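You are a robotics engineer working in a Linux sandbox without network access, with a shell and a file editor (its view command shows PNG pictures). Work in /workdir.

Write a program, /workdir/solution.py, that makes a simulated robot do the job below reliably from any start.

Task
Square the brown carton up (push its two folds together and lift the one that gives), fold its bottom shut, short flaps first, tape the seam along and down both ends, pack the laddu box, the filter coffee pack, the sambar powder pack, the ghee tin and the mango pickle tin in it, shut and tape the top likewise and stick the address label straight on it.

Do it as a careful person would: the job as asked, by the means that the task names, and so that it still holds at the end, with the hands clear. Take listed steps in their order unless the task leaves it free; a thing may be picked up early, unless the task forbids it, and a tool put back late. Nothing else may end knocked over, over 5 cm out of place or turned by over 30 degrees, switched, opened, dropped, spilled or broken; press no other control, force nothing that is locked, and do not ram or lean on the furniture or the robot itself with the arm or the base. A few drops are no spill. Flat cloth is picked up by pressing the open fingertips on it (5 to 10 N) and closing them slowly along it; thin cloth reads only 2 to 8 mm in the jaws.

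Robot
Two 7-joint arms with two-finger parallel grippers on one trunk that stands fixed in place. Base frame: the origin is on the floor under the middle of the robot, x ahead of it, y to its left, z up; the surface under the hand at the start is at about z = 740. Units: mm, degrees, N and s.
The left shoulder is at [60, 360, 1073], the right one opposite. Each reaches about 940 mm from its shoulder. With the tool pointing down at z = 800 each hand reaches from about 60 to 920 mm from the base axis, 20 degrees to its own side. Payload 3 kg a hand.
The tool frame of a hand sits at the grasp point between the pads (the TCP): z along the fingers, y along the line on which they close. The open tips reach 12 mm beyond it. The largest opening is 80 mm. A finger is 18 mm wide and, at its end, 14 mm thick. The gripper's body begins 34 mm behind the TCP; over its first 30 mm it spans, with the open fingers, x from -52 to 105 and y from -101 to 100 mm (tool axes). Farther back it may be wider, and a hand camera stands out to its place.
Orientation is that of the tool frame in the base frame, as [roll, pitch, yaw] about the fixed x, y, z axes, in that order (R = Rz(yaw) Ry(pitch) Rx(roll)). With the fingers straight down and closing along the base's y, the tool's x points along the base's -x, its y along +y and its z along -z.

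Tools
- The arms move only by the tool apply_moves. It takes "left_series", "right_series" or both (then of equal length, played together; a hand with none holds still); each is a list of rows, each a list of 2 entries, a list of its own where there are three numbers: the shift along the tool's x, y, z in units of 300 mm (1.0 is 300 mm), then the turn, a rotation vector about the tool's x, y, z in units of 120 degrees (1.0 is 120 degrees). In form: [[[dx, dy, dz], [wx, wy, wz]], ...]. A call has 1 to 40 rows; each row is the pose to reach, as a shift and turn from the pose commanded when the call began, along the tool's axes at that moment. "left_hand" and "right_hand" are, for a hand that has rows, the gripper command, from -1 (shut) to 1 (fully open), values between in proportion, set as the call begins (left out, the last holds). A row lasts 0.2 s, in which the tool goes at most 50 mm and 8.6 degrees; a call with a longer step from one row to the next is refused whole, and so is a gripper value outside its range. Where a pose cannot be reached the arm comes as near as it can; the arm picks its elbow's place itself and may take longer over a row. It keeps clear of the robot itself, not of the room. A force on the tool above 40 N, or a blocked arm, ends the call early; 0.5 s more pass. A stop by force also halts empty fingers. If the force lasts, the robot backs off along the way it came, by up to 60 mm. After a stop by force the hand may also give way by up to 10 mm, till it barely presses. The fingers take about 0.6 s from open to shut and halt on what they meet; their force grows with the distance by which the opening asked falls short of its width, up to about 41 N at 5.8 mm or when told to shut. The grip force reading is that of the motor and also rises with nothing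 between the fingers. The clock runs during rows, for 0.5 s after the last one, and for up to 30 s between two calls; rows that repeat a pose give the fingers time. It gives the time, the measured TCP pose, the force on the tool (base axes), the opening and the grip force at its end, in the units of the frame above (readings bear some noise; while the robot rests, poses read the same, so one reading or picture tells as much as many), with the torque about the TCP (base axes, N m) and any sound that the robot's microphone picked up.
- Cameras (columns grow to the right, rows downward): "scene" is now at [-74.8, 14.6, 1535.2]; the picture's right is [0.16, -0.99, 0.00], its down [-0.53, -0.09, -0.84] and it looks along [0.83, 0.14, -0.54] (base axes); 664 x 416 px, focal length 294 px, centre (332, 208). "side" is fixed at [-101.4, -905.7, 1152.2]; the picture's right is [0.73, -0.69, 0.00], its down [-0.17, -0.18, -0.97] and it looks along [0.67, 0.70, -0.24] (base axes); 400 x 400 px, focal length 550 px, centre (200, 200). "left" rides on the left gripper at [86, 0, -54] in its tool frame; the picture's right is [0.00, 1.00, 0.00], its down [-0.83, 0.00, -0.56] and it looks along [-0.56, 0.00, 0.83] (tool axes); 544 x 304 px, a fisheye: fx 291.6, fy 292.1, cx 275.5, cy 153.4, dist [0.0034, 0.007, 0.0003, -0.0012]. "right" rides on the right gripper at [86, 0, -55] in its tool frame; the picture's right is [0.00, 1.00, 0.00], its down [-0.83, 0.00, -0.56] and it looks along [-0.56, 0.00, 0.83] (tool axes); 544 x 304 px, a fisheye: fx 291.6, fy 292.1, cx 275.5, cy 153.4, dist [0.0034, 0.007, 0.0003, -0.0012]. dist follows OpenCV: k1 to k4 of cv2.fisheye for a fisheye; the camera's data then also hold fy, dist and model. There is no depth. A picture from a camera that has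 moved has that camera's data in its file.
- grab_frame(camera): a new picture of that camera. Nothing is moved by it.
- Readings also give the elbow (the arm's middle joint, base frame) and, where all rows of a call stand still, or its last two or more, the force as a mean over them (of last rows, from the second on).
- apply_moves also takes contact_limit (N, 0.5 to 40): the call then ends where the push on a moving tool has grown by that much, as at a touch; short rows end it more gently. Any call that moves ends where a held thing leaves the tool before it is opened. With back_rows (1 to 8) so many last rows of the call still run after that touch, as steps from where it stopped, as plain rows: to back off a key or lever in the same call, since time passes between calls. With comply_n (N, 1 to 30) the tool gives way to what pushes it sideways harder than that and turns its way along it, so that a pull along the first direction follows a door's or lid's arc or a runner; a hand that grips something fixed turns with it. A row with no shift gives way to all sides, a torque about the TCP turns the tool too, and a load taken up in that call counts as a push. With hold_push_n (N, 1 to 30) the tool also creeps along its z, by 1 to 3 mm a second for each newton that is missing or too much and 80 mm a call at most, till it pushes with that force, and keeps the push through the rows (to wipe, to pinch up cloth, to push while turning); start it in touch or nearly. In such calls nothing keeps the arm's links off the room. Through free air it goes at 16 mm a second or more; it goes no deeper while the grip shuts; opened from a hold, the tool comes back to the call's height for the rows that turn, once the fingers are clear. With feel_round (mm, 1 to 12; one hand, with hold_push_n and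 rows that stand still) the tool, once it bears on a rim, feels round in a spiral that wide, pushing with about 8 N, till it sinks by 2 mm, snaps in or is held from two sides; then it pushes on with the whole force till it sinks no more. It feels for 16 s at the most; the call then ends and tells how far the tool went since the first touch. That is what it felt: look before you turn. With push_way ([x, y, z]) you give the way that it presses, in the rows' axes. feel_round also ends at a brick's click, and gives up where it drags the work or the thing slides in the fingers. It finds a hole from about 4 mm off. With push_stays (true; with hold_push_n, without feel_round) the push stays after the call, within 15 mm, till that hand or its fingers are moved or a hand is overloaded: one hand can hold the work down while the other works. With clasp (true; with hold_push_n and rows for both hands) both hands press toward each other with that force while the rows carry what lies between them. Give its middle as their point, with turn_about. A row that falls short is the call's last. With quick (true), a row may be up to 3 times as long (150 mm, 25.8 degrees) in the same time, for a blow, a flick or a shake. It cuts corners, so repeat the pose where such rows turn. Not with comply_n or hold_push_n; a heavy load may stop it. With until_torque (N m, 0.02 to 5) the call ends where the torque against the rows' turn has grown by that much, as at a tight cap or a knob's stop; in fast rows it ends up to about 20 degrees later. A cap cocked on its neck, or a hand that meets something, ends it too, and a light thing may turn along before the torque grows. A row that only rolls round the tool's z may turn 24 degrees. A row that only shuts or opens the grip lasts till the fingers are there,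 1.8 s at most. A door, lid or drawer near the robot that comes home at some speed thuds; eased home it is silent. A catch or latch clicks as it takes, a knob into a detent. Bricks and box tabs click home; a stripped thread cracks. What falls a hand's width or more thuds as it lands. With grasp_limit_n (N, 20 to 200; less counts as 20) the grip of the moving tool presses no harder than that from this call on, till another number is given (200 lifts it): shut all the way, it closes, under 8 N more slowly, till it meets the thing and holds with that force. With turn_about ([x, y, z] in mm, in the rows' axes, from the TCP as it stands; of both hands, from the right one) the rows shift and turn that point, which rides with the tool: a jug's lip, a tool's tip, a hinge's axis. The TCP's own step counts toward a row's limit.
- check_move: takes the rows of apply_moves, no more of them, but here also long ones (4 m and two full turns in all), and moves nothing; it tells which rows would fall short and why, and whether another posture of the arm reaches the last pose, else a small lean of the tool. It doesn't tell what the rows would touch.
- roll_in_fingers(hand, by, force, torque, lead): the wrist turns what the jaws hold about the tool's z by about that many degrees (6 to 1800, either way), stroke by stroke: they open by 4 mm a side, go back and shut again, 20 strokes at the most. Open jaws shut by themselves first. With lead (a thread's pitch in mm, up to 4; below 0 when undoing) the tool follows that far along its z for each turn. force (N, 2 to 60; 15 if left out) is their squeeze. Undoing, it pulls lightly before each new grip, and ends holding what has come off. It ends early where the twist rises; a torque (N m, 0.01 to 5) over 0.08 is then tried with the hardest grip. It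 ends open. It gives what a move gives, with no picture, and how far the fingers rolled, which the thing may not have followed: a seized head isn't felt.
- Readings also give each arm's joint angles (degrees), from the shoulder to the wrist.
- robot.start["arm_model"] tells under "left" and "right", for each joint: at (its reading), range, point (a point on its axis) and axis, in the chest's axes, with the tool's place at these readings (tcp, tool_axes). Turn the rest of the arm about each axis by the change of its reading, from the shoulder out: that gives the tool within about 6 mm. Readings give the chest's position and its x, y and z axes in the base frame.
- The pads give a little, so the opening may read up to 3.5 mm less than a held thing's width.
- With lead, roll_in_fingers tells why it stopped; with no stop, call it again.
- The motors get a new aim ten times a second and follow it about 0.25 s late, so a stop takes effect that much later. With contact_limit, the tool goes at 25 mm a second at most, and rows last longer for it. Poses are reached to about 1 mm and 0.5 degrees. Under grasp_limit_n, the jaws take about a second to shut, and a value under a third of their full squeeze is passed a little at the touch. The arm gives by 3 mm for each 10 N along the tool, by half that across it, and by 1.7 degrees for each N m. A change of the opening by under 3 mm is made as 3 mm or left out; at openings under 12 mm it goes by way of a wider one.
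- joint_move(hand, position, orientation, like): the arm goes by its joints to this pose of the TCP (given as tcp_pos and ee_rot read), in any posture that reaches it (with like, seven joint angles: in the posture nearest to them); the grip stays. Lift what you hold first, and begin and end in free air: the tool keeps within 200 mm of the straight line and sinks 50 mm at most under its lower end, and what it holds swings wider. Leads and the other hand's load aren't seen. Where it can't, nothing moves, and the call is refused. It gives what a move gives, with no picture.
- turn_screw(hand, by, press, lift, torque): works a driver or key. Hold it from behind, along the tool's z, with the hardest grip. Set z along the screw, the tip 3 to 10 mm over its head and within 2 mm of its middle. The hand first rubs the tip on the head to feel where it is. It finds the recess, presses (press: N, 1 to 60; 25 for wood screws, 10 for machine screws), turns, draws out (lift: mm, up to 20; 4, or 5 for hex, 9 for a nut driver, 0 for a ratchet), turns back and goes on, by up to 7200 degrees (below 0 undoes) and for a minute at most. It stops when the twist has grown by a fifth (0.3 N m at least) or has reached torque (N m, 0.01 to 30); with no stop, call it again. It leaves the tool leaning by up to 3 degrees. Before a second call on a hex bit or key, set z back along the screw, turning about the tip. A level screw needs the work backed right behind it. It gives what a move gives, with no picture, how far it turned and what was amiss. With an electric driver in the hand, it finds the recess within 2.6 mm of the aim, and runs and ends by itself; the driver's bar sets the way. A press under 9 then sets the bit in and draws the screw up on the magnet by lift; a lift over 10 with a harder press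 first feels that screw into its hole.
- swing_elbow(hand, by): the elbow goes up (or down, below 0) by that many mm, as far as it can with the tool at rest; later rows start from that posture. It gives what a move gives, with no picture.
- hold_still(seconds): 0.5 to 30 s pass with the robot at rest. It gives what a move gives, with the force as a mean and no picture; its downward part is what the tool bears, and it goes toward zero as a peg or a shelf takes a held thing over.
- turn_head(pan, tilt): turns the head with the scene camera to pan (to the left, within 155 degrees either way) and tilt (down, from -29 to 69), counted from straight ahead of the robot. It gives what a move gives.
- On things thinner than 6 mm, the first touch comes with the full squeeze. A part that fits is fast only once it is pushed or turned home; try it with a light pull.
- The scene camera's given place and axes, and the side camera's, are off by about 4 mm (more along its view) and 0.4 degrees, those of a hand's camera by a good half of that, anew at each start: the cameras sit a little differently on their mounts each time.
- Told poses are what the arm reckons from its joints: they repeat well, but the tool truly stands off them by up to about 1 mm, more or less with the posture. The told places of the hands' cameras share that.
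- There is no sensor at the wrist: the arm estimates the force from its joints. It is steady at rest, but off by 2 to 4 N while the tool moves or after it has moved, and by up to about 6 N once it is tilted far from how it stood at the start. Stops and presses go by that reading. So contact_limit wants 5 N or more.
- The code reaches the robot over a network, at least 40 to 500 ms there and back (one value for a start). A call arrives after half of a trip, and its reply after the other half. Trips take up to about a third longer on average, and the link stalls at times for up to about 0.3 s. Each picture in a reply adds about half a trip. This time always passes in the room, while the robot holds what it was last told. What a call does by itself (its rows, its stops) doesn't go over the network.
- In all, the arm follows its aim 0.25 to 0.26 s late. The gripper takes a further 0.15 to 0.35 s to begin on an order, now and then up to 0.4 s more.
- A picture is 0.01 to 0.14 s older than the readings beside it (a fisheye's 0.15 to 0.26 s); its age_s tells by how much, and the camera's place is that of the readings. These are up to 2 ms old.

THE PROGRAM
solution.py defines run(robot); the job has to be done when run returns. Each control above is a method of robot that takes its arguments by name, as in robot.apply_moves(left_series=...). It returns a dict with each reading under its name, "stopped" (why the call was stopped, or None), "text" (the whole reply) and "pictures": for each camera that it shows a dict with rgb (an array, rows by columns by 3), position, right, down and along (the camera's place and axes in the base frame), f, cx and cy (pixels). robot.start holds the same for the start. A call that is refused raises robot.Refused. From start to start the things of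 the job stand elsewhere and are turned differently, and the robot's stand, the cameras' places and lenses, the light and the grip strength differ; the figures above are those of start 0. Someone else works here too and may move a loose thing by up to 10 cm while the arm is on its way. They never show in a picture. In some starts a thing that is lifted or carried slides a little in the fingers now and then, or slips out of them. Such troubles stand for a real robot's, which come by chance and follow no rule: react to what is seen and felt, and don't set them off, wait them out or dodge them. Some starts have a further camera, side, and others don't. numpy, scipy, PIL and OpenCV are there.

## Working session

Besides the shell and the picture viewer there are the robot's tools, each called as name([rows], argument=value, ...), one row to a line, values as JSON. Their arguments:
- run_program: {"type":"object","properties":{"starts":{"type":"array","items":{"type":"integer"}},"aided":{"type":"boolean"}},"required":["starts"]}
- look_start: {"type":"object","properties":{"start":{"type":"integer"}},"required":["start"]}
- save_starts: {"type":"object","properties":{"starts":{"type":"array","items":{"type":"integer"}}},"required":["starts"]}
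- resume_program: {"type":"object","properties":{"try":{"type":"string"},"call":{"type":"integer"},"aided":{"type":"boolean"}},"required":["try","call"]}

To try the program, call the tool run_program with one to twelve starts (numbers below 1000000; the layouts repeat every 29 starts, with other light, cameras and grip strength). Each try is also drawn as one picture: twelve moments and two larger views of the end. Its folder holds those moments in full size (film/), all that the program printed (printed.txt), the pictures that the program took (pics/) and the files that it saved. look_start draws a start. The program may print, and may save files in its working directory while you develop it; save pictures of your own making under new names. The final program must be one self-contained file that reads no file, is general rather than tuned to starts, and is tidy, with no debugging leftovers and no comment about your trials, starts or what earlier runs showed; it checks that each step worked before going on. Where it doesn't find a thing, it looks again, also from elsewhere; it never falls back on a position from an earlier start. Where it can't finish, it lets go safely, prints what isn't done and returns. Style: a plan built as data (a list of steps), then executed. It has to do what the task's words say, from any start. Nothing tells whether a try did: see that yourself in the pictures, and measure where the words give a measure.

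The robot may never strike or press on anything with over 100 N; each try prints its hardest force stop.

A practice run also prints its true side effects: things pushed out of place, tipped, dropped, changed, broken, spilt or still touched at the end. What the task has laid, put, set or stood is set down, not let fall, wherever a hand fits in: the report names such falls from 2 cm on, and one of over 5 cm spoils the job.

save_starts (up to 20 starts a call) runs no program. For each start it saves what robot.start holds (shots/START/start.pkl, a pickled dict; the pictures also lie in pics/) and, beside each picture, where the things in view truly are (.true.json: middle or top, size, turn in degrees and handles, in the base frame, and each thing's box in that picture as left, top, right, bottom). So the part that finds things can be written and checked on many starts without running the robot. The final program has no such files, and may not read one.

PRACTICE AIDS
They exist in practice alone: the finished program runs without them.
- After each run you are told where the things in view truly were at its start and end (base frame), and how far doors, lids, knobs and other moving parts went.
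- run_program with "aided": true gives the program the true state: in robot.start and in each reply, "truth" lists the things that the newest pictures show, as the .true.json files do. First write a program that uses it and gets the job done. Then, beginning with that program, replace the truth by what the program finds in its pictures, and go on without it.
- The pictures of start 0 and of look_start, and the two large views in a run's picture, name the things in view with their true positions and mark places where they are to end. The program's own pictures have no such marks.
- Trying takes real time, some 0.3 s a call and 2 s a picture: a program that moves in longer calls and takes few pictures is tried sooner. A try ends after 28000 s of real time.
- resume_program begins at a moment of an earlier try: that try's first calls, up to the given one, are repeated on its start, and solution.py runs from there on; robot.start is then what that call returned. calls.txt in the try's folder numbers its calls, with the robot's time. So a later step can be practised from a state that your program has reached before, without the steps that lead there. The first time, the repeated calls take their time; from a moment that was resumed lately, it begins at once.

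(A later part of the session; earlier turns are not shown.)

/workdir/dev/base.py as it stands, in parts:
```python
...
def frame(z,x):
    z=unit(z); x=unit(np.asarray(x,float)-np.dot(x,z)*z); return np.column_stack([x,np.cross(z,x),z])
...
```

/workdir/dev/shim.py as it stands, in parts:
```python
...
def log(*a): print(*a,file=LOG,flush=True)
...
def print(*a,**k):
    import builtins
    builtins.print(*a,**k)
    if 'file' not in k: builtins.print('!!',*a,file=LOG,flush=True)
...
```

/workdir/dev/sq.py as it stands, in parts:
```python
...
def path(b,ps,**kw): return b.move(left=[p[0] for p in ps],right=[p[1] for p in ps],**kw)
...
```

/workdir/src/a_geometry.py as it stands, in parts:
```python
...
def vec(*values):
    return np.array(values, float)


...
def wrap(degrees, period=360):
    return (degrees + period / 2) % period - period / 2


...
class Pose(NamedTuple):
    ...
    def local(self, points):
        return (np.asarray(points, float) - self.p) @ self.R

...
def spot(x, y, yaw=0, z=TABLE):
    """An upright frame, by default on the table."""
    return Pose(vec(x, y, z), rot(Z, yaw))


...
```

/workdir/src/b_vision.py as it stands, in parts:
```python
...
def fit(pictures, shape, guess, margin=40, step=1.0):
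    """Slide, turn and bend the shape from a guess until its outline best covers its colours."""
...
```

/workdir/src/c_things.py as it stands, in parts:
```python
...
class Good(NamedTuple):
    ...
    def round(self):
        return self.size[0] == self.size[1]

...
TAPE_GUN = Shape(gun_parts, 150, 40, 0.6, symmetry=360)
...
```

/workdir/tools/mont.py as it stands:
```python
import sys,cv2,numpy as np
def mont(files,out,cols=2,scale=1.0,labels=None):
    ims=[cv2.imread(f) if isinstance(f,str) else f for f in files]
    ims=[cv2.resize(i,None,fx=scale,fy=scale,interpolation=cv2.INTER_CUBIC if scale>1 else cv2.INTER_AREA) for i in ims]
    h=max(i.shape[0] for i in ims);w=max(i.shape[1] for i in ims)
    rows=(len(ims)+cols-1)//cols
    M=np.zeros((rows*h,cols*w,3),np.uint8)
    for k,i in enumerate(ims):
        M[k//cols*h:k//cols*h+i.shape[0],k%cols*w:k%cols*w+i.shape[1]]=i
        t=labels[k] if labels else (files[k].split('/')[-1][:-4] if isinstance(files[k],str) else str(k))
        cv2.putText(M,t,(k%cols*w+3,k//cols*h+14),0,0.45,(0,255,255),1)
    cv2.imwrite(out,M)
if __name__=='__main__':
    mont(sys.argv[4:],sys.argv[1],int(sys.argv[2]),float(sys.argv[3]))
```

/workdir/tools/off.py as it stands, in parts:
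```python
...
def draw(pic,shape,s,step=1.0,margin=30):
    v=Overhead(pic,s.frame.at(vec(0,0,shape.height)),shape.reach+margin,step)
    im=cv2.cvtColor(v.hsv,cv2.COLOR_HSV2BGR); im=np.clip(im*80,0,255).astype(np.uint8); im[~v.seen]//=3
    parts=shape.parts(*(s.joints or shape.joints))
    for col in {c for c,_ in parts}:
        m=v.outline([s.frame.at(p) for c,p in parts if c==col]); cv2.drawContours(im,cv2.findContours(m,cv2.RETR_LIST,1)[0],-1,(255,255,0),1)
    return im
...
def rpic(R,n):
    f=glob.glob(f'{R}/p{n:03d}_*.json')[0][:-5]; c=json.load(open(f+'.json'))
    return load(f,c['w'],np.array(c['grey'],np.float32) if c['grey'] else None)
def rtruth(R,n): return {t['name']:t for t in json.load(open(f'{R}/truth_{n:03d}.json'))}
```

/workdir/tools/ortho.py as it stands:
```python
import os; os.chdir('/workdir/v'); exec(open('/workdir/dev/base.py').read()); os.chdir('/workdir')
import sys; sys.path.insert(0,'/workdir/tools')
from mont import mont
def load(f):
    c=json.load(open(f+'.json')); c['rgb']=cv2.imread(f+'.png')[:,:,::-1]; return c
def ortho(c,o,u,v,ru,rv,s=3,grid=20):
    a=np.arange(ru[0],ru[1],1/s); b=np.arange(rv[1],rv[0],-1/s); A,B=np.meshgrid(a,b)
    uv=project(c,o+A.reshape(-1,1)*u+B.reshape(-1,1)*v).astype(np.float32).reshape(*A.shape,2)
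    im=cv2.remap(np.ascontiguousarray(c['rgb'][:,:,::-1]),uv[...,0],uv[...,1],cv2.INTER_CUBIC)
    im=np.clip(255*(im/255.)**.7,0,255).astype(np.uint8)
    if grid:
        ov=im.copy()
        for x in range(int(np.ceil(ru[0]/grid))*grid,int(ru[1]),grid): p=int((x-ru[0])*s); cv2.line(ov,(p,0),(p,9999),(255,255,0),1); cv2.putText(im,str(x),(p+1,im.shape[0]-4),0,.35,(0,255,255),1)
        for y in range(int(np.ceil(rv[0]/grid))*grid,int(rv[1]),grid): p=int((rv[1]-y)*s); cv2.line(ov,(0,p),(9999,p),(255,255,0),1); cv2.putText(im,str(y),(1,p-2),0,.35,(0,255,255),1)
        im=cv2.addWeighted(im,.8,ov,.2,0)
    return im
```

```bash
cd /workdir && for r in runs/0[5-7]*; do [ -f $r/log.txt ] && awk '/=== tape the/{f=1;n=$4} /=== (turn the carton|stick)/{f=0} f{print n, $0}' $r/log.txt | grep -E 'R\[[0-9]+,-2[0-9][0-9],(110|111|103|104)[0-9]\].*rip' | sed "s|^|$(basename $r) |" | cut -c1-180; done
```

```text
052_start19 bottom #88 (lF[1,2,18]) R[633,-269,1111] e[0,-1,4]/0 | C[582,-166,866]-14   heard: rrip
056_start19 bottom #90 (lF[3,3,16]) R[634,-260,1111] e[1,1,3]/0 | C[582,-166,866]-14   heard: rrip
059_start19 top #260 (lF[4,0,18]) R[646,-264,1037] e[0,1,3]/0 F[-4,-1,2] | C[741,-207,792]-13   heard: rrip
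060_start19 top #270 (lF[3,2,16]) R[646,-264,1041] e[1,0,7]/1 F[-3,-1,7] | C[741,-206,792]-13   heard: rip
064_start19 top #268 (lF[4,1,18]) R[659,-210,1038] e[0,1,4]/0 F[-3,-1,3] | C[754,-149,792]-11   heard: rrip
066_start0 bottom #95 (lF[0,2,21]) R[639,-257,1110] F[-6,0,5] | C[585,-161,866]-13 lw=87 red[633,-276,1076]-105t90  heard: rrip
066_start0 top #285 (lF[6,-1,21]) R[660,-210,1036] F[-5,1,5] | C[753,-148,792]-12 lw=87 red[654,-229,1002]-102t90  heard: rrip
066_start3 bottom #98 (lF[2,1,18]) R[636,-261,1109] e[0,-2,1]/2 F[0,-8,-3] | C[585,-164,866]-13 lw=88 red[633,-294,1075]-90t94  heard: rrip
068_start3 bottom #92 (lF[2,1,18]) R[637,-259,1112] e[0,1,4]/0 F[1,-3,2] | C[585,-164,866]-13 lw=88 red[632,-279,1076]-105t90  heard: rrrip
070_start13 bottom #176 (lF[1,4,17]) R[644,-252,1108] | C[585,-161,866]-12 lw=87 red[640,-271,1077]-105t90  heard: rrip
070_start4 bottom #137 (lF[2,1,17]) R[635,-271,1110] F[-1,-2,6] | C[583,-179,866]-14  red[630,-290,1076]-106t90  heard: rrrip
070_start5 bottom #168 (lF[0,1,19]) R[658,-222,1108] | C[600,-127,866]-15 lw=88 red[653,-241,1078]-109t90  heard: rip
070_start9 bottom #195 (lF[1,2,18]) R[642,-264,1110] F[2,-3,2] | C[587,-169,866]-13 lw=88 red[637,-284,1076]-105t90  heard: rrip
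070_start9 top #387 (lF[6,2,18]) R[671,-214,1036] F[2,-4,-1] | C[755,-141,792]-5 lw=88 red[670,-235,1002]-98t90  heard: rrrip
072_start12 bottom #83 (lF[1,1,17]) R[662,-250,1108] F[-1,-2,-7] | C[582,-167,866]-1 lw=87 red[661,-269,1080]-99t89  heard: rip
072_start12 bottom #136 (lF[-2,1,17]) R[665,-250,1108] F[-1,-3,-5] | C[585,-166,866]-1 lw=87 red[665,-269,1080]-96t90  heard: rip
072_start12 bottom #189 (lF[-3,4,18]) R[665,-250,1107] F[-1,-1,-5] | C[585,-167,866]-1 lw=88 red[665,-269,1079]-93t90  heard: rip
072_start12 bottom #242 (lF[-1,1,18]) R[664,-251,1108] F[-1,-3,-5] | C[585,-168,866]-1 lw=88 red[663,-270,1079]-94t90  heard: rip
073_start12 bottom #86 (lF[0,1,18]) R[662,-254,1104] e[1,-1,4]/0 F[-2,-4,6] | C[583,-167,866]-3 lw=88 red[661,-272,1076]-96t90  heard: rrrip
074_start31 bottom #88 (lF[0,0,20]) R[657,-258,1106] e[0,0,5]/1 F[1,-2,12] | C[582,-177,866]-3  red[656,-278,1076]-92t90  heard: rrrip
074_start31 top #279 (lF[9,-1,20]) R[681,-212,1032] e[1,-1,5]/0 F[2,-2,9] | C[759,-138,792]-3  red[681,-232,1002]-92t90  heard: rrip
074_start35 bottom #88 (lF[1,2,18]) R[655,-268,1102] e[2,-5,2]/3 F[-3,-13,5] | C[583,-186,866]-4  red[653,-299,1075]-96t88  heard: rip
074_start36 bottom #88 (lF[0,4,18]) R[648,-267,1103] e[2,-4,2]/3 F[1,-11,4] | C[581,-187,866]-4  red[646,-298,1075]-96t88  heard: rip
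074_start37 bottom #88 (lF[1,1,18]) R[662,-254,1106] e[1,0,5]/0 F[1,-4,13] | C[584,-171,866]-3 lw=88 red[661,-274,1076]-93t90  heard: rrrip
074_start37 top #301 (lF[9,1,16]) R[678,-213,1032] e[1,1,5]/1 F[0,-4,9] | C[759,-143,792]-5 lw=88 red[676,-233,1002]-96t90  heard: rrrip
074_start43 bottom #88 (lF[0,2,18]) R[654,-253,1102] e[1,-5,1]/3 F[6,-10,-2] | C[584,-168,866]-4 lw=88 red[652,-285,1073]-97t89  heard: rip
074_start9 bottom #88 (lF[1,4,19]) R[655,-268,1102] e[1,-4,2]/3 F[4,-11,2] | C[582,-184,866]-3  red[653,-299,1075]-95t89  heard: rrip
```

```bash
cd /workdir && cat tools/gunrel.py; cat tools/off.py; for r in runs/074_start{31,37,35,36,9,43} runs/073_start12; do echo $r; awk '/=== tape the bottom/{f=1} /=== turn the carton/{f=0} f' $r/log.txt | grep -A9 -m1 'see TAPE_GUN' | cut -c1-170; done
```

```text
exec(open('/workdir/tools/ortho.py').read())
import pickle,sys
for r in sys.argv[1:]:
    with open(r+'/states.pkl','rb') as f:
        last=None
        while True:
            try: key,st=pickle.load(f)
            except EOFError: break
            g=st[3].get('red tape gun'); p=np.array(key[2]); R=st[0]['right'][1]
            if g and g['centre'][2]>765:
                c=R.T@(np.array(g['centre'])-p); h=R.T@(np.array(g['handles'][0])-p); d=c-h
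                s=f"{ii(c)} {ii(h)} ang {np.degrees(np.arctan2(d[1],-d[0])):.1f} {np.degrees(np.arctan2(-d[2],-d[0])):.1f} {g['size']} {g['yaw']} {g['tilt']} {g.get('foot_top_z')}"
                if s!=last and np.linalg.norm(c)<150: print(st[1],s)
                last=s
import sys,glob,json,pickle,time,os
sys.path.insert(0,'/workdir/tools')
from mont import mont
for f in sorted(glob.glob('/workdir/src/[a-y]_*.py')): exec(compile(open(f).read(),f,'exec'))
np.set_printoptions(precision=1,suppress=True,linewidth=200)
def ii(a): return '['+','.join(str(int(round(x))) for x in a)+']'
def raw(f):
    c=json.load(open(f+'.json')); c['rgb']=cv2.imread(f+'.png')[:,:,::-1]; return c
CAM=Pose(vec(86,0,-54.5),np.column_stack([Y,vec(-.826,0,-.5635),vec(-.5635,0,.826)]))
def load(f,w=80,grey=None):
    c=raw(f); hid=[]
    if c.get('model')=='fisheye':
        T=Pose(np.array(c['position']),np.array([c['right'],c['down'],c['along']]).T)@CAM.inverse()
        hid=[T.at(np.vstack([block((-13,13),(s*(w/2-3),s*(w/2+18)),(-9,15)),block((-15,15),(s*(w/2+3),s*(w/2+32)),(-34,))])) for s in (1,-1)]
    return Picture(c,hid,grey)
def truth(n):
    T={}
    for f in glob.glob(f'/workdir/shots/{n}/pics/*.true.json'):
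        d=json.load(open(f))
        for t in (d if isinstance(d,list) else d['things']): T[t['name']]=t
    return T
def draw(pic,shape,s,step=1.0,margin=30):
    v=Overhead(pic,s.frame.at(vec(0,0,shape.height)),shape.reach+margin,step)
    im=cv2.cvtColor(v.hsv,cv2.COLOR_HSV2BGR); im=np.clip(im*80,0,255).astype(np.uint8); im[~v.seen]//=3
    parts=shape.parts(*(s.joints or shape.joints))
    for col in {c for c,_ in parts}:
        m=v.outline([s.frame.at(p) for c,p in parts if c==col]); cv2.drawContours(im,cv2.findContours(m,cv2.RETR_LIST,1)[0],-1,(255,255,0),1)
    return im
def run_dir(n=None):
    if n is None: return sorted(glob.glob('/workdir/runs/*'))[-1]
    a,_,b=str(n).partition(':'); return sorted(glob.glob(f'/workdir/runs/{int(a):03d}_start'+(b or '*')))[-1]
def rpic(R,n):
    f=glob.glob(f'{R}/p{n:03d}_*.json')[0][:-5]; c=json.load(open(f+'.json'))
    return load(f,c['w'],np.array(c['grey'],np.float32) if c['grey'] else None)
def rtruth(R,n): return {t['name']:t for t in json.load(open(f'{R}/truth_{n:03d}.json'))}
runs/074_start31
   see TAPE_GUN [747,-509] -4.7  m0.92 s0.96  
#78 (lF[0,0,21]) R[736,-508,804] w49.7 | C[582,-177,866]-3  
#79 (lF[0,0,20]) R[736,-508,774] | C[582,-177,866]-3  
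#80 (lF[0,0,20]) R[747,-509,770] | C[582,-177,866]-3  
#81 (lF[-1,0,21]) R[747,-509,769] w22.1 g30 | C[582,-177,866]-3  
#82 (lF[0,0,20]) R[747,-509,968] | C[582,-177,866]-3  red[779,-495,968]-5 
#83 (lF[0,-1,20]) R[680,-420,1081] | C[582,-177,866]-3  red[710,-413,1064]-8t50 
#84 (lF[-1,0,20]) R[650,-368,1132] | C[582,-177,866]-3  red[648,-388,1102]-98t90 
#85 (lF[0,0,20]) R[652,-338,1050] F[1,-2,-4] | C[582,-177,866]-3  red[650,-358,1022]-98t90 
#86 (lF[0,0,20]) R[654,-316,1050] e[1,-2,0]/2 F[2,-7,-3] | C[582,-177,866]-3  red[652,-338,1022]-96t90  heard: rip
runs/074_start37
   see TAPE_GUN [742,-535] 10.1  m0.91 s0.94  
#78 (lF[0,1,19]) R[730,-538,805] w49.6 | C[585,-171,866]-3 lw=88 
#79 (lF[1,1,19]) R[730,-538,775] | C[585,-171,866]-3 lw=88 
#80 (lF[1,1,19]) R[742,-536,770] | C[585,-171,866]-3 lw=88 
#81 (lF[1,0,18]) R[742,-536,770] F[-2,0,6] w22.1 g23 | C[585,-171,866]-3 lw=88 
#82 (lF[0,1,19]) R[742,-536,968] | C[585,-171,866]-3 lw=88 red[770,-513,968]10 
#83 (lF[1,1,18]) R[680,-420,1080] F[1,-2,-5] | C[585,-171,866]-3 lw=88 red[711,-414,1063]-8t50 
#84 (lF[0,1,18]) R[652,-364,1132] | C[585,-171,866]-3 lw=88 red[650,-384,1102]-95t90 
#85 (lF[0,0,18]) R[655,-334,1051] | C[585,-171,866]-3 lw=88 red[653,-354,1021]-100t90 
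#86 (lF[0,1,19]) R[657,-312,1050] e[0,-3,0]/2 F[1,-6,-2] | C[585,-171,866]-3 lw=88 red[655,-334,1022]-99t89  heard: rip
runs/074_start35
   see TAPE_GUN [701,-565] 10.9  m0.91 s0.93  
#78 (lF[2,2,19]) R[690,-568,804] w50.4 | C[583,-186,866]-4  
#79 (lF[2,2,19]) R[689,-568,775] | C[583,-186,866]-4  
#80 (lF[2,2,19]) R[701,-566,770] | C[583,-186,866]-4  
#81 (lF[2,2,19]) R[701,-565,769] w22.0 g38 | C[583,-186,866]-4  
#82 (lF[2,2,19]) R[700,-566,969] | C[583,-186,866]-4  red[731,-542,969]11 
#83 (lF[2,4,18]) R[680,-420,1080] | C[583,-186,866]-4  red[714,-414,1063]-8t50 
#84 (lF[2,2,18]) R[646,-373,1131] F[-3,-2,-3] | C[583,-186,866]-4  red[645,-393,1098]-95t90 
#85 (lF[2,1,18]) R[648,-344,1051] F[-3,-4,-2] | C[583,-186,866]-4  red[647,-364,1017]-97t90 
#86 (lF[2,2,18]) R[650,-322,1051] e[1,-3,0]/2 F[-4,-9,-2] | C[583,-186,866]-4  red[649,-345,1018]-95t90  heard: rip
runs/074_start36
   see TAPE_GUN [796,-438] 4.7  m0.91 s0.94  
#78 (lF[0,5,19]) R[784,-440,804] w49.8 | C[582,-187,866]-4  
#79 (lF[0,5,19]) R[784,-438,774] | C[582,-187,866]-4  
#80 (lF[0,6,19]) R[796,-438,769] | C[582,-187,866]-4  
#81 (lF[0,6,19]) R[796,-438,769] w22.1 g31 | C[582,-187,866]-4  red[832,-418,769]5 
#82 (lF[1,6,19]) R[796,-438,969] | C[582,-187,866]-4  red[831,-418,969]5 
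#83 (lF[0,3,18]) R[680,-420,1081] | C[582,-187,866]-4  red[716,-415,1063]-8t50 
#84 (lF[1,4,18]) R[637,-374,1132] F[0,-4,-3] | C[582,-187,866]-4  red[635,-395,1097]-99t90 
#85 (lF[1,3,18]) R[639,-345,1051] F[0,-4,-5] | C[582,-187,866]-4  red[638,-365,1016]-98t90 
#86 (lF[1,4,18]) R[642,-322,1050] e[0,-3,0]/2 F[-1,-10,-4] | C[582,-187,866]-4  red[640,-345,1016]-97t90  heard: rip
runs/074_start9
   see TAPE_GUN [763,-535] 19.7  m0.90 s0.96  
#78 (lF[1,4,20]) R[752,-538,805] w49.7 | C[582,-184,866]-3  
#79 (lF[1,4,19]) R[752,-538,774] | C[582,-184,866]-3  
#80 (lF[2,3,19]) R[764,-534,770] | C[582,-184,866]-3  
#81 (lF[1,4,20]) R[763,-534,769] w22.1 g31 | C[582,-184,866]-3  
#82 (lF[1,4,19]) R[763,-535,969] | C[582,-184,866]-3  red[790,-507,969]20 
#83 (lF[1,3,19]) R[680,-420,1081] F[3,-1,-3] | C[582,-184,866]-3  red[714,-414,1063]-8t50 
#84 (lF[1,4,19]) R[646,-374,1132] F[3,-3,-6] | C[582,-184,866]-3  red[645,-394,1099]-99t90 
#85 (lF[2,3,19]) R[648,-345,1050] F[3,-3,-5] | C[582,-184,866]-3  red[646,-365,1018]-98t90 
#86 (lF[1,4,20]) R[650,-322,1051] e[1,-2,0]/2 F[2,-8,-4] | C[582,-184,866]-3  red[649,-345,1019]-97t90  heard: rip
runs/074_start43
   see TAPE_GUN [806,-489] -16.2  m0.91 s0.97  
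#78 (lF[1,1,18]) R[795,-485,804] w49.5 | C[585,-168,866]-3 lw=88 
#79 (lF[1,1,18]) R[794,-486,774] | C[585,-168,866]-3 lw=88 
#80 (lF[1,1,18]) R[806,-488,770] | C[585,-168,866]-3 lw=88 
#81 (lF[1,0,18]) R[806,-488,770] w21.8 g38 | C[585,-168,866]-3 lw=88 
#82 (lF[0,1,19]) R[807,-489,969] F[2,0,-6] | C[585,-168,866]-3 lw=88 red[847,-482,968]-16 
#83 (lF[1,1,18]) R[681,-420,1081] F[1,0,-4] | C[585,-168,866]-3 lw=88 red[716,-415,1062]-9t50 
#84 (lF[0,1,19]) R[642,-358,1132] F[4,0,-4] | C[585,-168,866]-3 lw=88 red[642,-378,1097]-92t90 
#85 (lF[1,1,18]) R[646,-327,1051] F[4,-1,-3] | C[585,-168,866]-3 lw=88 red[645,-348,1016]-97t90 
#86 (lF[1,1,18]) R[648,-307,1051] e[1,-3,0]/2 F[4,-6,-4] | C[585,-168,866]-3 lw=88 red[647,-329,1017]-96t90  heard: rip
runs/073_start12
   see TAPE_GUN [781,-538] 31.7  m0.91 s0.91  
#76 (lF[1,0,19]) R[770,-545,805] w50.2 | C[583,-167,866]-3 lw=88 
#77 (lF[0,1,20]) R[770,-544,775] | C[583,-167,866]-3 lw=88 
#78 (lF[-1,2,20]) R[781,-538,770] | C[583,-167,866]-3 lw=88 
#79 (lF[0,1,20]) R[781,-538,769] w22.0 g34 | C[583,-167,866]-3 lw=88 
#80 (lF[-1,1,19]) R[780,-538,969] F[0,2,-5] | C[583,-167,866]-3 lw=88 red[797,-506,969]32 
#81 (lF[0,1,18]) R[680,-420,1081] F[1,-2,-5] | C[584,-167,866]-3 lw=88 red[710,-412,1064]-8t50 
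#82 (lF[-1,2,19]) R[653,-363,1132] F[-1,-2,-4] | C[583,-167,866]-3 lw=88 red[652,-381,1103]-98t90 
#83 (lF[-1,2,18]) R[655,-333,1051] F[-2,-1,-5] | C[583,-167,866]-3 lw=88 red[654,-352,1023]-99t90 
#84 (lF[-1,2,18]) R[658,-311,1050] e[0,-3,0]/2 F[-3,-6,-2] | C[583,-167,866]-3 lw=88 red[656,-331,1023]-99t89  heard: rip
```

```bash
cd /workdir && cat > /tmp/g1.py <<'E'
exec(open('/workdir/tools/off.py').read())
import re
for R in sorted(glob.glob('/workdir/runs/0[67]*')):
    if not os.path.exists(R+'/log.txt'): continue
    L=open(R+'/log.txt').read().splitlines()
    for i,l in enumerate(L):
        m=re.match(r'\s+see TAPE_GUN \[(\S+),(\S+)\] (\S+)',l)
        if m:
            n=int(re.match(r'#(\d+)',[x for x in L[i:] if x.startswith('#')][0]).group(1))-1
            try: T=rtruth(R,n)['red tape gun']
            except Exception as e: continue
            pic=rpic(R,n); F=spot(float(m[1]),float(m[2]),float(m[3])); s=fit([pic],TAPE_GUN,F,30,.75)
            nxt=[x for x in L[i:i+9] if 'red[' in x and ',96' in x]
            print(R[-12:],n,s.frame.local(T['centre']),round(wrap(s.frame.yaw-T['yaw']),1),round(s.match,2),T['centre'],nxt[0].split('red')[1] if nxt else '')
            break
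E
python3 /tmp/g1.py
```

```text
s/070_start5 369 [28.3 16.9 29. ] 0.3 0.89 [776.0, -475.0, 769.0] 
```

```bash
cd /workdir && ls shots | tr '\n' ' '; cat > /tmp/g1.py <<'E'
exec(open('/workdir/tools/off.py').read())
import re
ims=[]
for R in sorted(glob.glob('/workdir/runs/0[67]*')):
    if not os.path.exists(R+'/log.txt'): continue
    L=open(R+'/log.txt').read().splitlines()
    for i,l in enumerate(L):
        m=re.match(r'\s+see TAPE_GUN \[(\S+),(\S+)\] (\S+)',l)
        if m:
            n=int(re.match(r'#(\d+)',[x for x in L[i:] if x.startswith('#')][0]).group(1))-1
            T=None
            for k in sorted(glob.glob(R+'/truth_*.json')):
                kk=int(k[-8:-5])
                if kk<=n:
                    t=rtruth(R,kk).get('red tape gun')
                    if t and t['centre'][2]<780: T=t
            if T is None: continue
            pic=rpic(R,n); F=spot(float(m[1]),float(m[2]),float(m[3])); s=fit([pic],TAPE_GUN,F,30,.75)
            nxt=[(x) for x in L[i:i+9] if 'red[' in x and ',96' in x]
            rel=''
            if nxt:
                h=vec(*map(float,re.search(r'R\[(.*?)\]',nxt[0])[1].split(','))); g=vec(*map(float,re.search(r'red\[(.*?)\]',nxt[0])[1].split(','))); rel=s.frame.R.T@(g-h)
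            print(R[-12:],n,s.frame.local(T['centre']),round(wrap(s.frame.yaw-T['yaw']),1),round(s.match,2),T['centre'],rel)
            if '074' in R: cv2.imwrite(f'/tmp/gun_{R[-2:]}.png',draw(pic,TAPE_GUN,s,0.75,0))
            break
E
python3 /tmp/g1.py
```

```text
0 1 10 11 12 13 14 15 16 17 18 19 2 20 21 22 23 24 25 26 27 28 3 4 5 6 7 8 9 /070_start12 96 [27.3 18.6 29. ] 0.6 0.89 [797.0, -506.0, 769.0] 
s/070_start5 95 [29.6 15.  29. ] -0.1 0.92 [773.0, -468.0, 769.0] 
s/070_start9 185 [34.4 18.9 29. ] -0.3 0.9 [789.0, -505.0, 769.0] [34.5 16.3 -1. ]
s/074_start9 77 [34.  19.1 29. ] -0.3 0.9 [789.0, -505.0, 769.0] [34.9 17.2  0. ]
```

```bash
cd /workdir && sed -i "s|            if T is None: continue|            T=T or truth(int(R.split('start')[1])%29).get('red tape gun')\n            if T is None: continue|" /tmp/g1.py && python3 /tmp/g1.py && python3 tools/mont.py /tmp/m.png 4 1 /tmp/gun_31.png /tmp/gun_37.png /tmp/gun_35.png /tmp/gun_43.png
```

```text
/060_start19 249 [34.8 20.1 29. ] 0.1 0.91 [744.0, -496.0, 769.0] 
/064_start19 257 [36.4 19.4 29. ] -0.1 0.91 [744.0, -496.0, 769.0] 
/070_start12 96 [27.3 18.6 29. ] 0.6 0.89 [797.0, -506.0, 769.0] 
s/070_start5 95 [29.6 15.  29. ] -0.1 0.92 [773.0, -468.0, 769.0] 
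s/070_start9 185 [34.4 18.9 29. ] -0.3 0.9 [789.0, -505.0, 769.0] [34.5 16.3 -1. ]
s/074_start9 77 [34.  19.1 29. ] -0.3 0.9 [789.0, -505.0, 769.0] [34.9 17.2  0. ][ WARN:0@0.009] global loadsave.cpp:275 findDecoder imread_('/tmp/gun_31.png'): can't open/read file: check file path/integrity
[ WARN:0@0.009] global loadsave.cpp:275 findDecoder imread_('/tmp/gun_37.png'): can't open/read file: check file path/integrity
[ WARN:0@0.009] global loadsave.cpp:275 findDecoder imread_('/tmp/gun_35.png'): can't open/read file: check file path/integrity
[ WARN:0@0.009] global loadsave.cpp:275 findDecoder imread_('/tmp/gun_43.png'): can't open/read file: check file path/integrity
Traceback (most recent call last):
  File "/workdir/tools/mont.py", line 14, in <module>
    mont(sys.argv[4:],sys.argv[1],int(sys.argv[2]),float(sys.argv[3]))
    ~~~~^^^^^^^^^^^^^^^^^^^^^^^^^^^^^^^^^^^^^^^^^^^^^^^^^^^^^^^^^^^^^^
  File "/workdir/tools/mont.py", line 4, in mont
    ims=[cv2.resize(i,None,fx=scale,fy=scale,interpolation=cv2.INTER_CUBIC if scale>1 else cv2.INTER_AREA) for i in ims]
         ~~~~~~~~~~^^^^^^^^^^^^^^^^^^^^^^^^^^^^^^^^^^^^^^^^^^^^^^^^^^^^^^^^^^^^^^^^^^^^^^^^^^^^^^^^^^^^^^^
cv2.error: OpenCV(4.12.0) /io/opencv/modules/imgproc/src/resize.cpp:4208: error: (-215:Assertion failed) !ssize.empty() in function 'resize'
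```

```bash
cd /workdir && sed -i "s|            if T is None: continue|            T=T or dict(centre=[0,0,0],yaw=0)|" /tmp/g1.py && python3 /tmp/g1.py | cut -c1-150 && python3 tools/mont.py /tmp/m.png 4 1 /tmp/gun_31.png /tmp/gun_37.png /tmp/gun_35.png /tmp/gun_43.png
```

```text
/060_start19 249 [34.8 20.1 29. ] 0.1 0.91 [744.0, -496.0, 769.0] 
/064_start19 257 [36.4 19.4 29. ] -0.1 0.91 [744.0, -496.0, 769.0] 
/070_start12 75 [-384.2  866.2 -740. ] 31.6 0.91 [0, 0, 0] 
/070_start13 166 [-580.9  860.9 -740. ] 9.7 0.91 [0, 0, 0] [31.5 17.9  0. ]
s/070_start4 127 [-607.3  820.6 -740. ] 16.3 0.9 [0, 0, 0] [35.4 17.7  0. ]
s/070_start5 95 [29.6 15.  29. ] -0.1 0.92 [773.0, -468.0, 769.0] 
s/070_start9 185 [34.4 18.9 29. ] -0.3 0.9 [789.0, -505.0, 769.0] [34.5 16.3 -1. ]
/072_start12 72 [-383.1  867.2 -740. ] 31.7 0.91 [0, 0, 0] [31.3 18.3 -1. ]
/073_start12 75 [-384.2  867.2 -740. ] 31.6 0.91 [0, 0, 0] [31.2 18.4  0. ]
/074_start31 77 [-785.9  446.2 -740. ] -4.7 0.92 [0, 0, 0] [30.8 16.6  0. ]
/074_start35 77 [-581.2  688.1 -740. ] 10.9 0.91 [0, 0, 0] [35.  17.7  0. ]
/074_start36 77 [-756.8  502.2 -740. ] 4.8 0.91 [0, 0, 0] [36.5 17.   0. ]
/074_start37 77 [-637.2  657.4 -740. ] 10.1 0.91 [0, 0, 0] [31.6 17.7  0. ]
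/074_start43 77 [-910.7  244.3 -740. ] -16.2 0.9 [0, 0, 0] [36.5 17.9 -1. ]
s/074_start9 77 [34.  19.1 29. ] -0.3 0.9 [789.0, -505.0, 769.0] [34.9 17.2  0. ]
```

View /tmp/m.png

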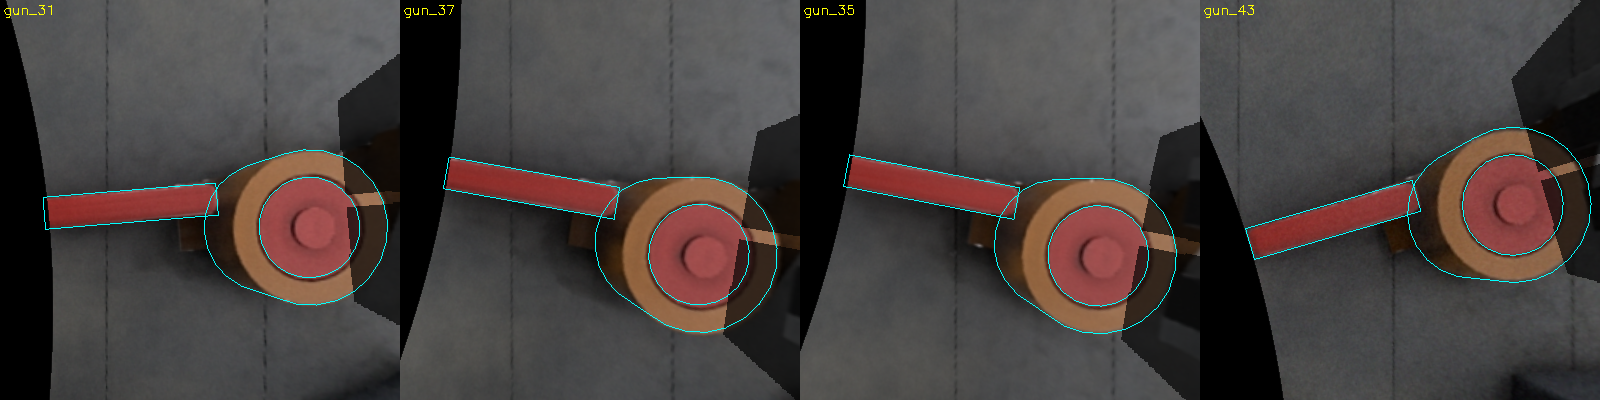

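```bash
cd /workdir && for r in 074_start31 074_start37 070_start9; do echo $r; awk '/=== pack the laddu/{f=1} /=== pack the ghee/{f=0} f' runs/$r/log.txt | grep -B1 -A1 -E 'L\[(6|7)[0-9]+,-[0-9]+,(7|8)[0-9][0-9]\]( e| F| \|)' | cut -c1-200; done; cat tools/ed.py; cat tools/lay.py | head -40
```

```text
074_start31
#156 R[600,-421,1149] | C[738,-208,792]-14 btf=-51 ftf=-51 ltf=-52 rtf=-52 
#157 L[666,-220,849] | C[738,-208,792]-14 btf=-51 ftf=-51 rtf=-52 lad[666,-225,835]-13t20 
#158 L[666,-221,798] | C[738,-208,792]-14 ftf=-51 rtf=-52 lad[666,-225,785]-14t20 
#159 L[666,-221,798] w65.0 | C[738,-208,792]-14 ftf=-51 rtf=-52 lad[663,-236,765]-13 
--
#172 R[599,-420,1150] | C[738,-208,792]-14 btf=-51 ftf=-51 ltf=-52 rtf=-52 
#173 L[679,-163,852] | C[738,-208,792]-14 btf=-51 ftf=-51 ltf=-52 fil[681,-159,837]-13t16 
#174 L[679,-163,802] | C[738,-208,792]-14 ftf=-51 ltf=-52 fil[681,-159,787]-13t16 
#175 L[679,-163,801] w60.0 | C[738,-208,792]-14 ftf=-51 ltf=-52 fil[683,-149,765]-14 
--
#188 R[600,-419,1150] | C[738,-208,792]-14 btf=-51 ftf=-51 ltf=-52 rtf=-52 
#189 L[680,-160,869] | C[738,-208,792]-14 btf=-51 ftf=-51 ltf=-52 sam[682,-157,858]-15t12 
#190 L[680,-159,819] | C[738,-208,792]-14 btf=-51 ftf=-51 ltf=-52 sam[682,-157,807]-15t12 
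#191 L[680,-159,819] w60.5 | C[738,-208,792]-14 btf=-51 ftf=-51 ltf=-52 sam[683,-153,798]-15 
074_start37
#156 R[600,-420,1150] | C[739,-210,792]-16 btf=-50 ftf=-51 ltf=-51 lw=88 rtf=-52 
#157 L[667,-221,848] | C[739,-210,792]-16 btf=-50 ftf=-51 rtf=-52 lad[667,-227,835]-15t20 
#158 L[667,-221,798] | C[739,-210,792]-16 ftf=-51 rtf=-52 lad[668,-226,784]-15t20 
#159 L[667,-222,798] w64.9 | C[739,-210,792]-16 ftf=-51 rtf=-52 lad[664,-239,765]-14 
--
#172 R[600,-420,1150] | C[739,-210,792]-16 btf=-50 ftf=-51 ltf=-51 lw=88 rtf=-52 
#173 L[684,-163,852] | C[739,-210,792]-16 btf=-50 ftf=-51 ltf=-51 lw=88 fil[687,-158,833]-15t16 
#174 L[683,-163,801] | C[739,-210,792]-16 ftf=-51 ltf=-51 lw=88 fil[686,-159,783]-15t16 
#175 L[684,-162,801] w59.8 | C[739,-210,792]-16 ftf=-51 ltf=-51 lw=88 fil[688,-150,765]-14 
--
#188 R[599,-421,1150] | C[739,-210,792]-16 btf=-50 ftf=-51 ltf=-51 lw=88 rtf=-52 
#189 L[684,-160,869] | C[739,-210,792]-16 btf=-50 ftf=-51 ltf=-51 lw=88 sam[687,-157,850]-15t12 
#190 L[684,-161,820] | C[739,-210,792]-16 btf=-50 ftf=-51 ltf=-51 lw=88 fil[688,-152,765]-13t2 sam[687,-158,802]-15t12 
#191 L[684,-160,818] w59.8 | C[739,-210,792]-16 btf=-50 ftf=-51 ltf=-51 lw=88 fil[687,-154,766]-13t7 sam[688,-153,800]-15t7 
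070_start9
#263 R[599,-420,1151] | C[737,-210,792]-15 btf=-51 ftf=-52 ltf=-52 lw=88 rtf=-53 
#264 L[661,-225,848] | C[737,-210,792]-15 btf=-51 ftf=-52 rtf=-53 lad[663,-230,835]-14t20 
#265 L[662,-225,798] | C[737,-210,792]-15 ftf=-52 rtf=-53 lad[663,-231,785]-14t20 
#266 L[662,-225,798] w64.9 | C[737,-210,792]-15 ftf=-52 rtf=-53 lad[661,-241,765]-14 
--
#279 R[600,-419,1150] | C[737,-210,792]-15 btf=-51 ftf=-52 ltf=-52 lw=88 rtf=-53 
#280 L[677,-170,852] | C[737,-210,792]-15 btf=-51 ftf=-52 ltf=-52 lw=88 fil[679,-166,837]-14t16 
#281 L[676,-169,801] | C[737,-210,792]-15 ftf=-52 ltf=-52 lw=88 fil[679,-166,787]-14t16 
#282 L[676,-169,802] w60.3 | C[737,-210,792]-15 ftf=-52 ltf=-52 lw=88 fil[682,-155,765]-15 
--
#295 R[600,-419,1149] | C[737,-210,792]-15 btf=-51 ftf=-52 ltf=-52 lw=88 rtf=-53 
#296 L[678,-166,869] | C[737,-210,792]-15 btf=-51 ftf=-52 ltf=-52 lw=88 sam[681,-164,857]-14t12 
#297 L[678,-166,818] | C[737,-210,792]-15 ftf=-52 ltf=-52 lw=88 sam[681,-164,807]-14t12 
#298 L[678,-166,818] w60.0 | C[737,-210,792]-15 ftf=-52 ltf=-52 lw=88 sam[682,-160,798]-14 
import glob
def _p(p): return '/workdir/'+p if '/' in p else glob.glob(f'/workdir/src/{p}*')[0]
def sub(p,a,b):
    p=_p(p); s=open(p).read(); assert s.count(a)>=1,(p,a); open(p,'w').write(s.replace(a,b))
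def between(p,a,b,new):
    p=_p(p); s=open(p).read(); i=s.index(a); j=s.index(b,i) if b else len(s); open(p,'w').write(s[:i]+new+s[j:])
exec(open('/workdir/tools/off.py').read())
K=0.33; ims=[]
def canvas(title):
    im=np.full((int(620*K),int(1400*K),3),255,np.uint8)
    for y in range(-900,500,100): cv2.line(im,px((400,y)),px((1100,y)),(225,)*3 if y else (170,)*3)
    for x in range(500,1100,100): cv2.line(im,px((x,-950)),px((x,450)),(225,)*3)
    cv2.putText(im,title,(3,14),0,.5,(0,0,0)); return im
def px(p): return int((450-p[1])*K),int((1070-p[0])*K)
def rect(im,F,x,y,c,fill=True):
    P=np.array([px(p) for p in F.at(np.array([(x[0],y[0],0),(x[0],y[1],0),(x[1],y[1],0),(x[1],y[0],0)]))])
    cv2.fillPoly(im,[P],c) if fill else cv2.polylines(im,[P],True,c)
COL=dict(zip([g.name for g in GOODS],((200,0,200),(0,160,0),(0,120,255),(0,200,220),(0,0,255))))
def layout(n):
    T=truth(n); c=T['brown carton']; P={'carton':spot(*c['centre'][:2],wrap(c['yaw']+90,180))@spot(0,-75,0,0)}
    for g in GOODS: t=T[g.name]; P[g.name]=spot(*t['centre'][:2],wrap(t['yaw'],180))
    P['tape gun']=spot(*json.load(open('/workdir/tools/guns.json'))[str(n)])
    t=T['address label']; P['address label']=spot(*t['centre'][:2],wrap(t['yaw']+90,180)); return P
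def picture(P,title):
    im=canvas(title); rect(im,P['carton'],(-125,125),(-185,185),(140,180,210))
    rect(im,WORK_SPOT,(-79,79),(-114,114),(0,0,0),False); rect(im,FLAT_SPOT,(-125,125),(-185,185),(255,0,0),False)
    for g in GOODS: rect(im,P[g.name],(-g.size[0]/2,g.size[0]/2),(-g.size[1]/2,g.size[1]/2),COL[g.name])
    rect(im,P['tape gun'],(-117,177),(-14,14),(0,0,200)); rect(im,P['tape gun'],(16,126),(-29,81),(0,100,200))
    rect(im,P['address label'],(-57,75),(-45,45),(60,60,60)); return im
def sheet(ims,f='/workdir/v/lay.png',c=4):
    ims=ims+[ims[0]*0]*(-len(ims)%c); cv2.imwrite(f,np.vstack([np.hstack([np.pad(i,((1,1),(1,1),(0,0))) for i in ims[r:r+c]]) for r in range(0,len(ims),c)]))
if __name__=='__main__':
  for n in range(16):
    P=layout(n); F=P['carton']; s=f'{n:2d} C{ii([*F.p[:2],F.yaw])} '
    for g in GOODS: G=P[g.name]; s+=f"{g.name[0]}{ii([*G.p[:2]]+[G.yaw]*(not g.round))}l{WORK_SPOT.local(G.p)[1]:.0f}d{reach_of('left',G)[0]:.0f} "
    print(s); ims.append(picture(P,str(n)))
  sheet(ims)
```

```bash
cd /workdir && for r in 070_start4 070_start13 070_start5 066_start0 074_start39 074_start40; do echo $r; sed -n '2,3p' runs/$r/log.txt | cut -c1-250; grep -m1 "^   {" runs/$r/log.txt;  awk '/=== clear/{f=1} /=== square/{f=0} f' runs/$r/log.txt | grep -E 'see|L\[650,230' | head -12| cut -c1-120; done
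```

```text
070_start4
#1 Jr [0,-4,2,111,0,73,2] 
#2 Jl [15,4,8,101,-1,74,24] 
   {'carto': '[674,-205,2]', 'tape ': '[814,-616,16]', 'addre': '[961,-312,-28]', 'laddu': '[702,208,-15]', 'filte': '[702,59,17]', 'samba': '[828,222,-8]', 'ghee ': '[804,50,-65]', 'mango': '[882,108,50]'}
#7 L[650,230,1080] w80.0 | C[671,-128,742]2  
   see filter coffee pack [700,61] 18.3  m0.81 s1.00 err[-1.7 -0.2] 0.3 
   see filter coffee pack [603,134] -13.4  m0.73 s1.00 err[-0.6  1.1] -1.4 
#23 L[650,230,1081] w80.0 | C[671,-128,742]2  
   see ghee tin [805,52] -57.6  m0.93 s1.00 err[-2.  1.] 38.4 
   see ghee tin [738,87] -7.5  m0.94 s1.00 err[-1.   1.5] 88.5 
   see mango pickle tin [881,115] 51.1  m0.85 s1.00 err[-2.4  0.9] -48.9 
   see mango pickle tin [793,327] 8.8  m0.93 s1.00 err[-0.2  1. ] 74.8 
070_start13
#1 Jl [19,4,4,101,0,74,23] 
#2 Jr [-2,-4,4,111,0,73,2] 
   {'carto': '[687,-334,26]', 'tape ': '[717,-750,10]', 'addre': '[916,-451,-13]', 'laddu': '[653,24,18]', 'filte': '[609,-87,-14]', 'samba': '[792,77,-2]', 'ghee ': '[773,-71,-85]', 'mango': '[890,-31,44]'}
#7 L[650,230,1080] w80.0 | C[650,-264,742]25  
   see mango pickle tin [888,-30] 53.3  m0.85 s1.00 err[0.2 1.1] -15.7 
   see mango pickle tin [771,169] 44.7  m0.90 s1.00 err[0.6 0.4] -39.3 
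#26 L[650,230,1080] w80.0 | C[650,-264,742]25  
   see laddu box [648,25] 18.6  m0.91 s1.00 err[-0.7 -0.5] 0.6 
   see laddu box [653,135] -12.3  m0.90 s1.00 err[-0.1 -0.5] -0.3 
   see filter coffee pack [605,-89] -12.9  m0.88 s1.00 err[-1.2 -1.1] 0.1 
   see filter coffee pack [608,234] -11.9  m0.89 s1.00 err[-0.2 -0.9] 0.1 
   see ghee tin [768,-73] -83.0  m0.90 s1.00 err[1.1 1. ] 33.0 
   see ghee tin [704,227] -6.2  m0.91 s1.00 err[ 0.3 -0.1] -89.2 
070_start5
#1 Jr [2,-4,0,111,0,73,2] 
#2 Jl [12,4,11,101,-1,74,24] 
   {'tape ': '[741,-482,-7]', 'addre': '[919,-191,-17]', 'laddu': '[630,221,-1]', 'filte': '[654,109,5]', 'samba': '[869,180,32]', 'ghee ': '[761,136,-88]', 'mango': '[892,64,-89]', 'carto': '[671,-171,-5]'}
#10 L[650,230,1080] w80.1 | C[678,-94,742]-6  
   see mango pickle tin [890,63] -85.6  m0.87 s1.00 err[1.3 0.5] -22.6 
   see mango pickle tin [780,223] 1.4  m0.85 s1.00 err[-0.1  1.7] 55.4 
066_start0
#1 Jl [14,4,10,101,-1,74,24] 
#2 Jr [6,-4,-4,111,0,72,2] 
   {'carto': '[676,-163,-12]', 'tape ': '[747,-542,11]', 'addre': '[911,-234,-17]', 'laddu': '[624,239,3]', 'filte': '[640,125,-9]', 'samba': '[864,207,22]', 'ghee ': '[743,129,46]', 'mango': '[886,98,86]'}
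074_start39
#1 Jr [2,-4,0,111,0,72,2] 
#2 Jl [15,4,8,101,-1,74,24] 
   {'carto': '[687,-175,-20]', 'tape ': '[760,-551,22]', 'addre': '[911,-264,-16]', 'laddu': '[609,205,2]', 'filte': '[659,102,-3]', 'samba': '[744,249,13]', 'ghee ': '[755,119,90]', 'mango': '[836,-511,-81]'}
#7 L[650,230,1080] w80.0 | C[719,-102,742]-21  
#11 L[650,230,1080] | C[719,-102,742]-21  
#16 L[650,230,1080] w80.0 | C[719,-102,742]-21  
#20 L[650,230,1080] | C[719,-102,742]-21  
#25 L[650,230,1081] w80.0 | C[719,-102,742]-21  
#29 L[650,230,1080] | C[719,-102,742]-21  
#34 L[650,230,1080] w80.0 | C[719,-102,742]-21  
#38 L[650,230,1080] | C[719,-102,742]-21  
074_start40
#1 Jr [4,-4,-2,111,0,72,2] 
#2 Jl [12,5,12,101,-1,74,24] 
   {'carto': '[698,-161,-9]', 'tape ': '[734,-538,0]', 'addre': '[931,-329,14]', 'laddu': '[638,248,-22]', 'filte': '[655,128,26]', 'samba': '[856,189,-15]', 'ghee ': '[768,88,90]', 'mango': '[824,-524,-89]'}
#7 L[650,230,1080] w80.0 | C[711,-82,742]-10  
#11 L[650,230,1080] | C[711,-82,742]-10  
#20 L[650,230,1080] | C[711,-82,742]-10  
#25 L[650,230,1080] w80.0 | C[711,-82,742]-10  
#29 L[650,230,1080] | C[711,-82,742]-10  
#34 L[650,230,1080] w80.0 | C[711,-82,742]-10  
#38 L[650,230,1080] | C[711,-82,742]-10  
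```

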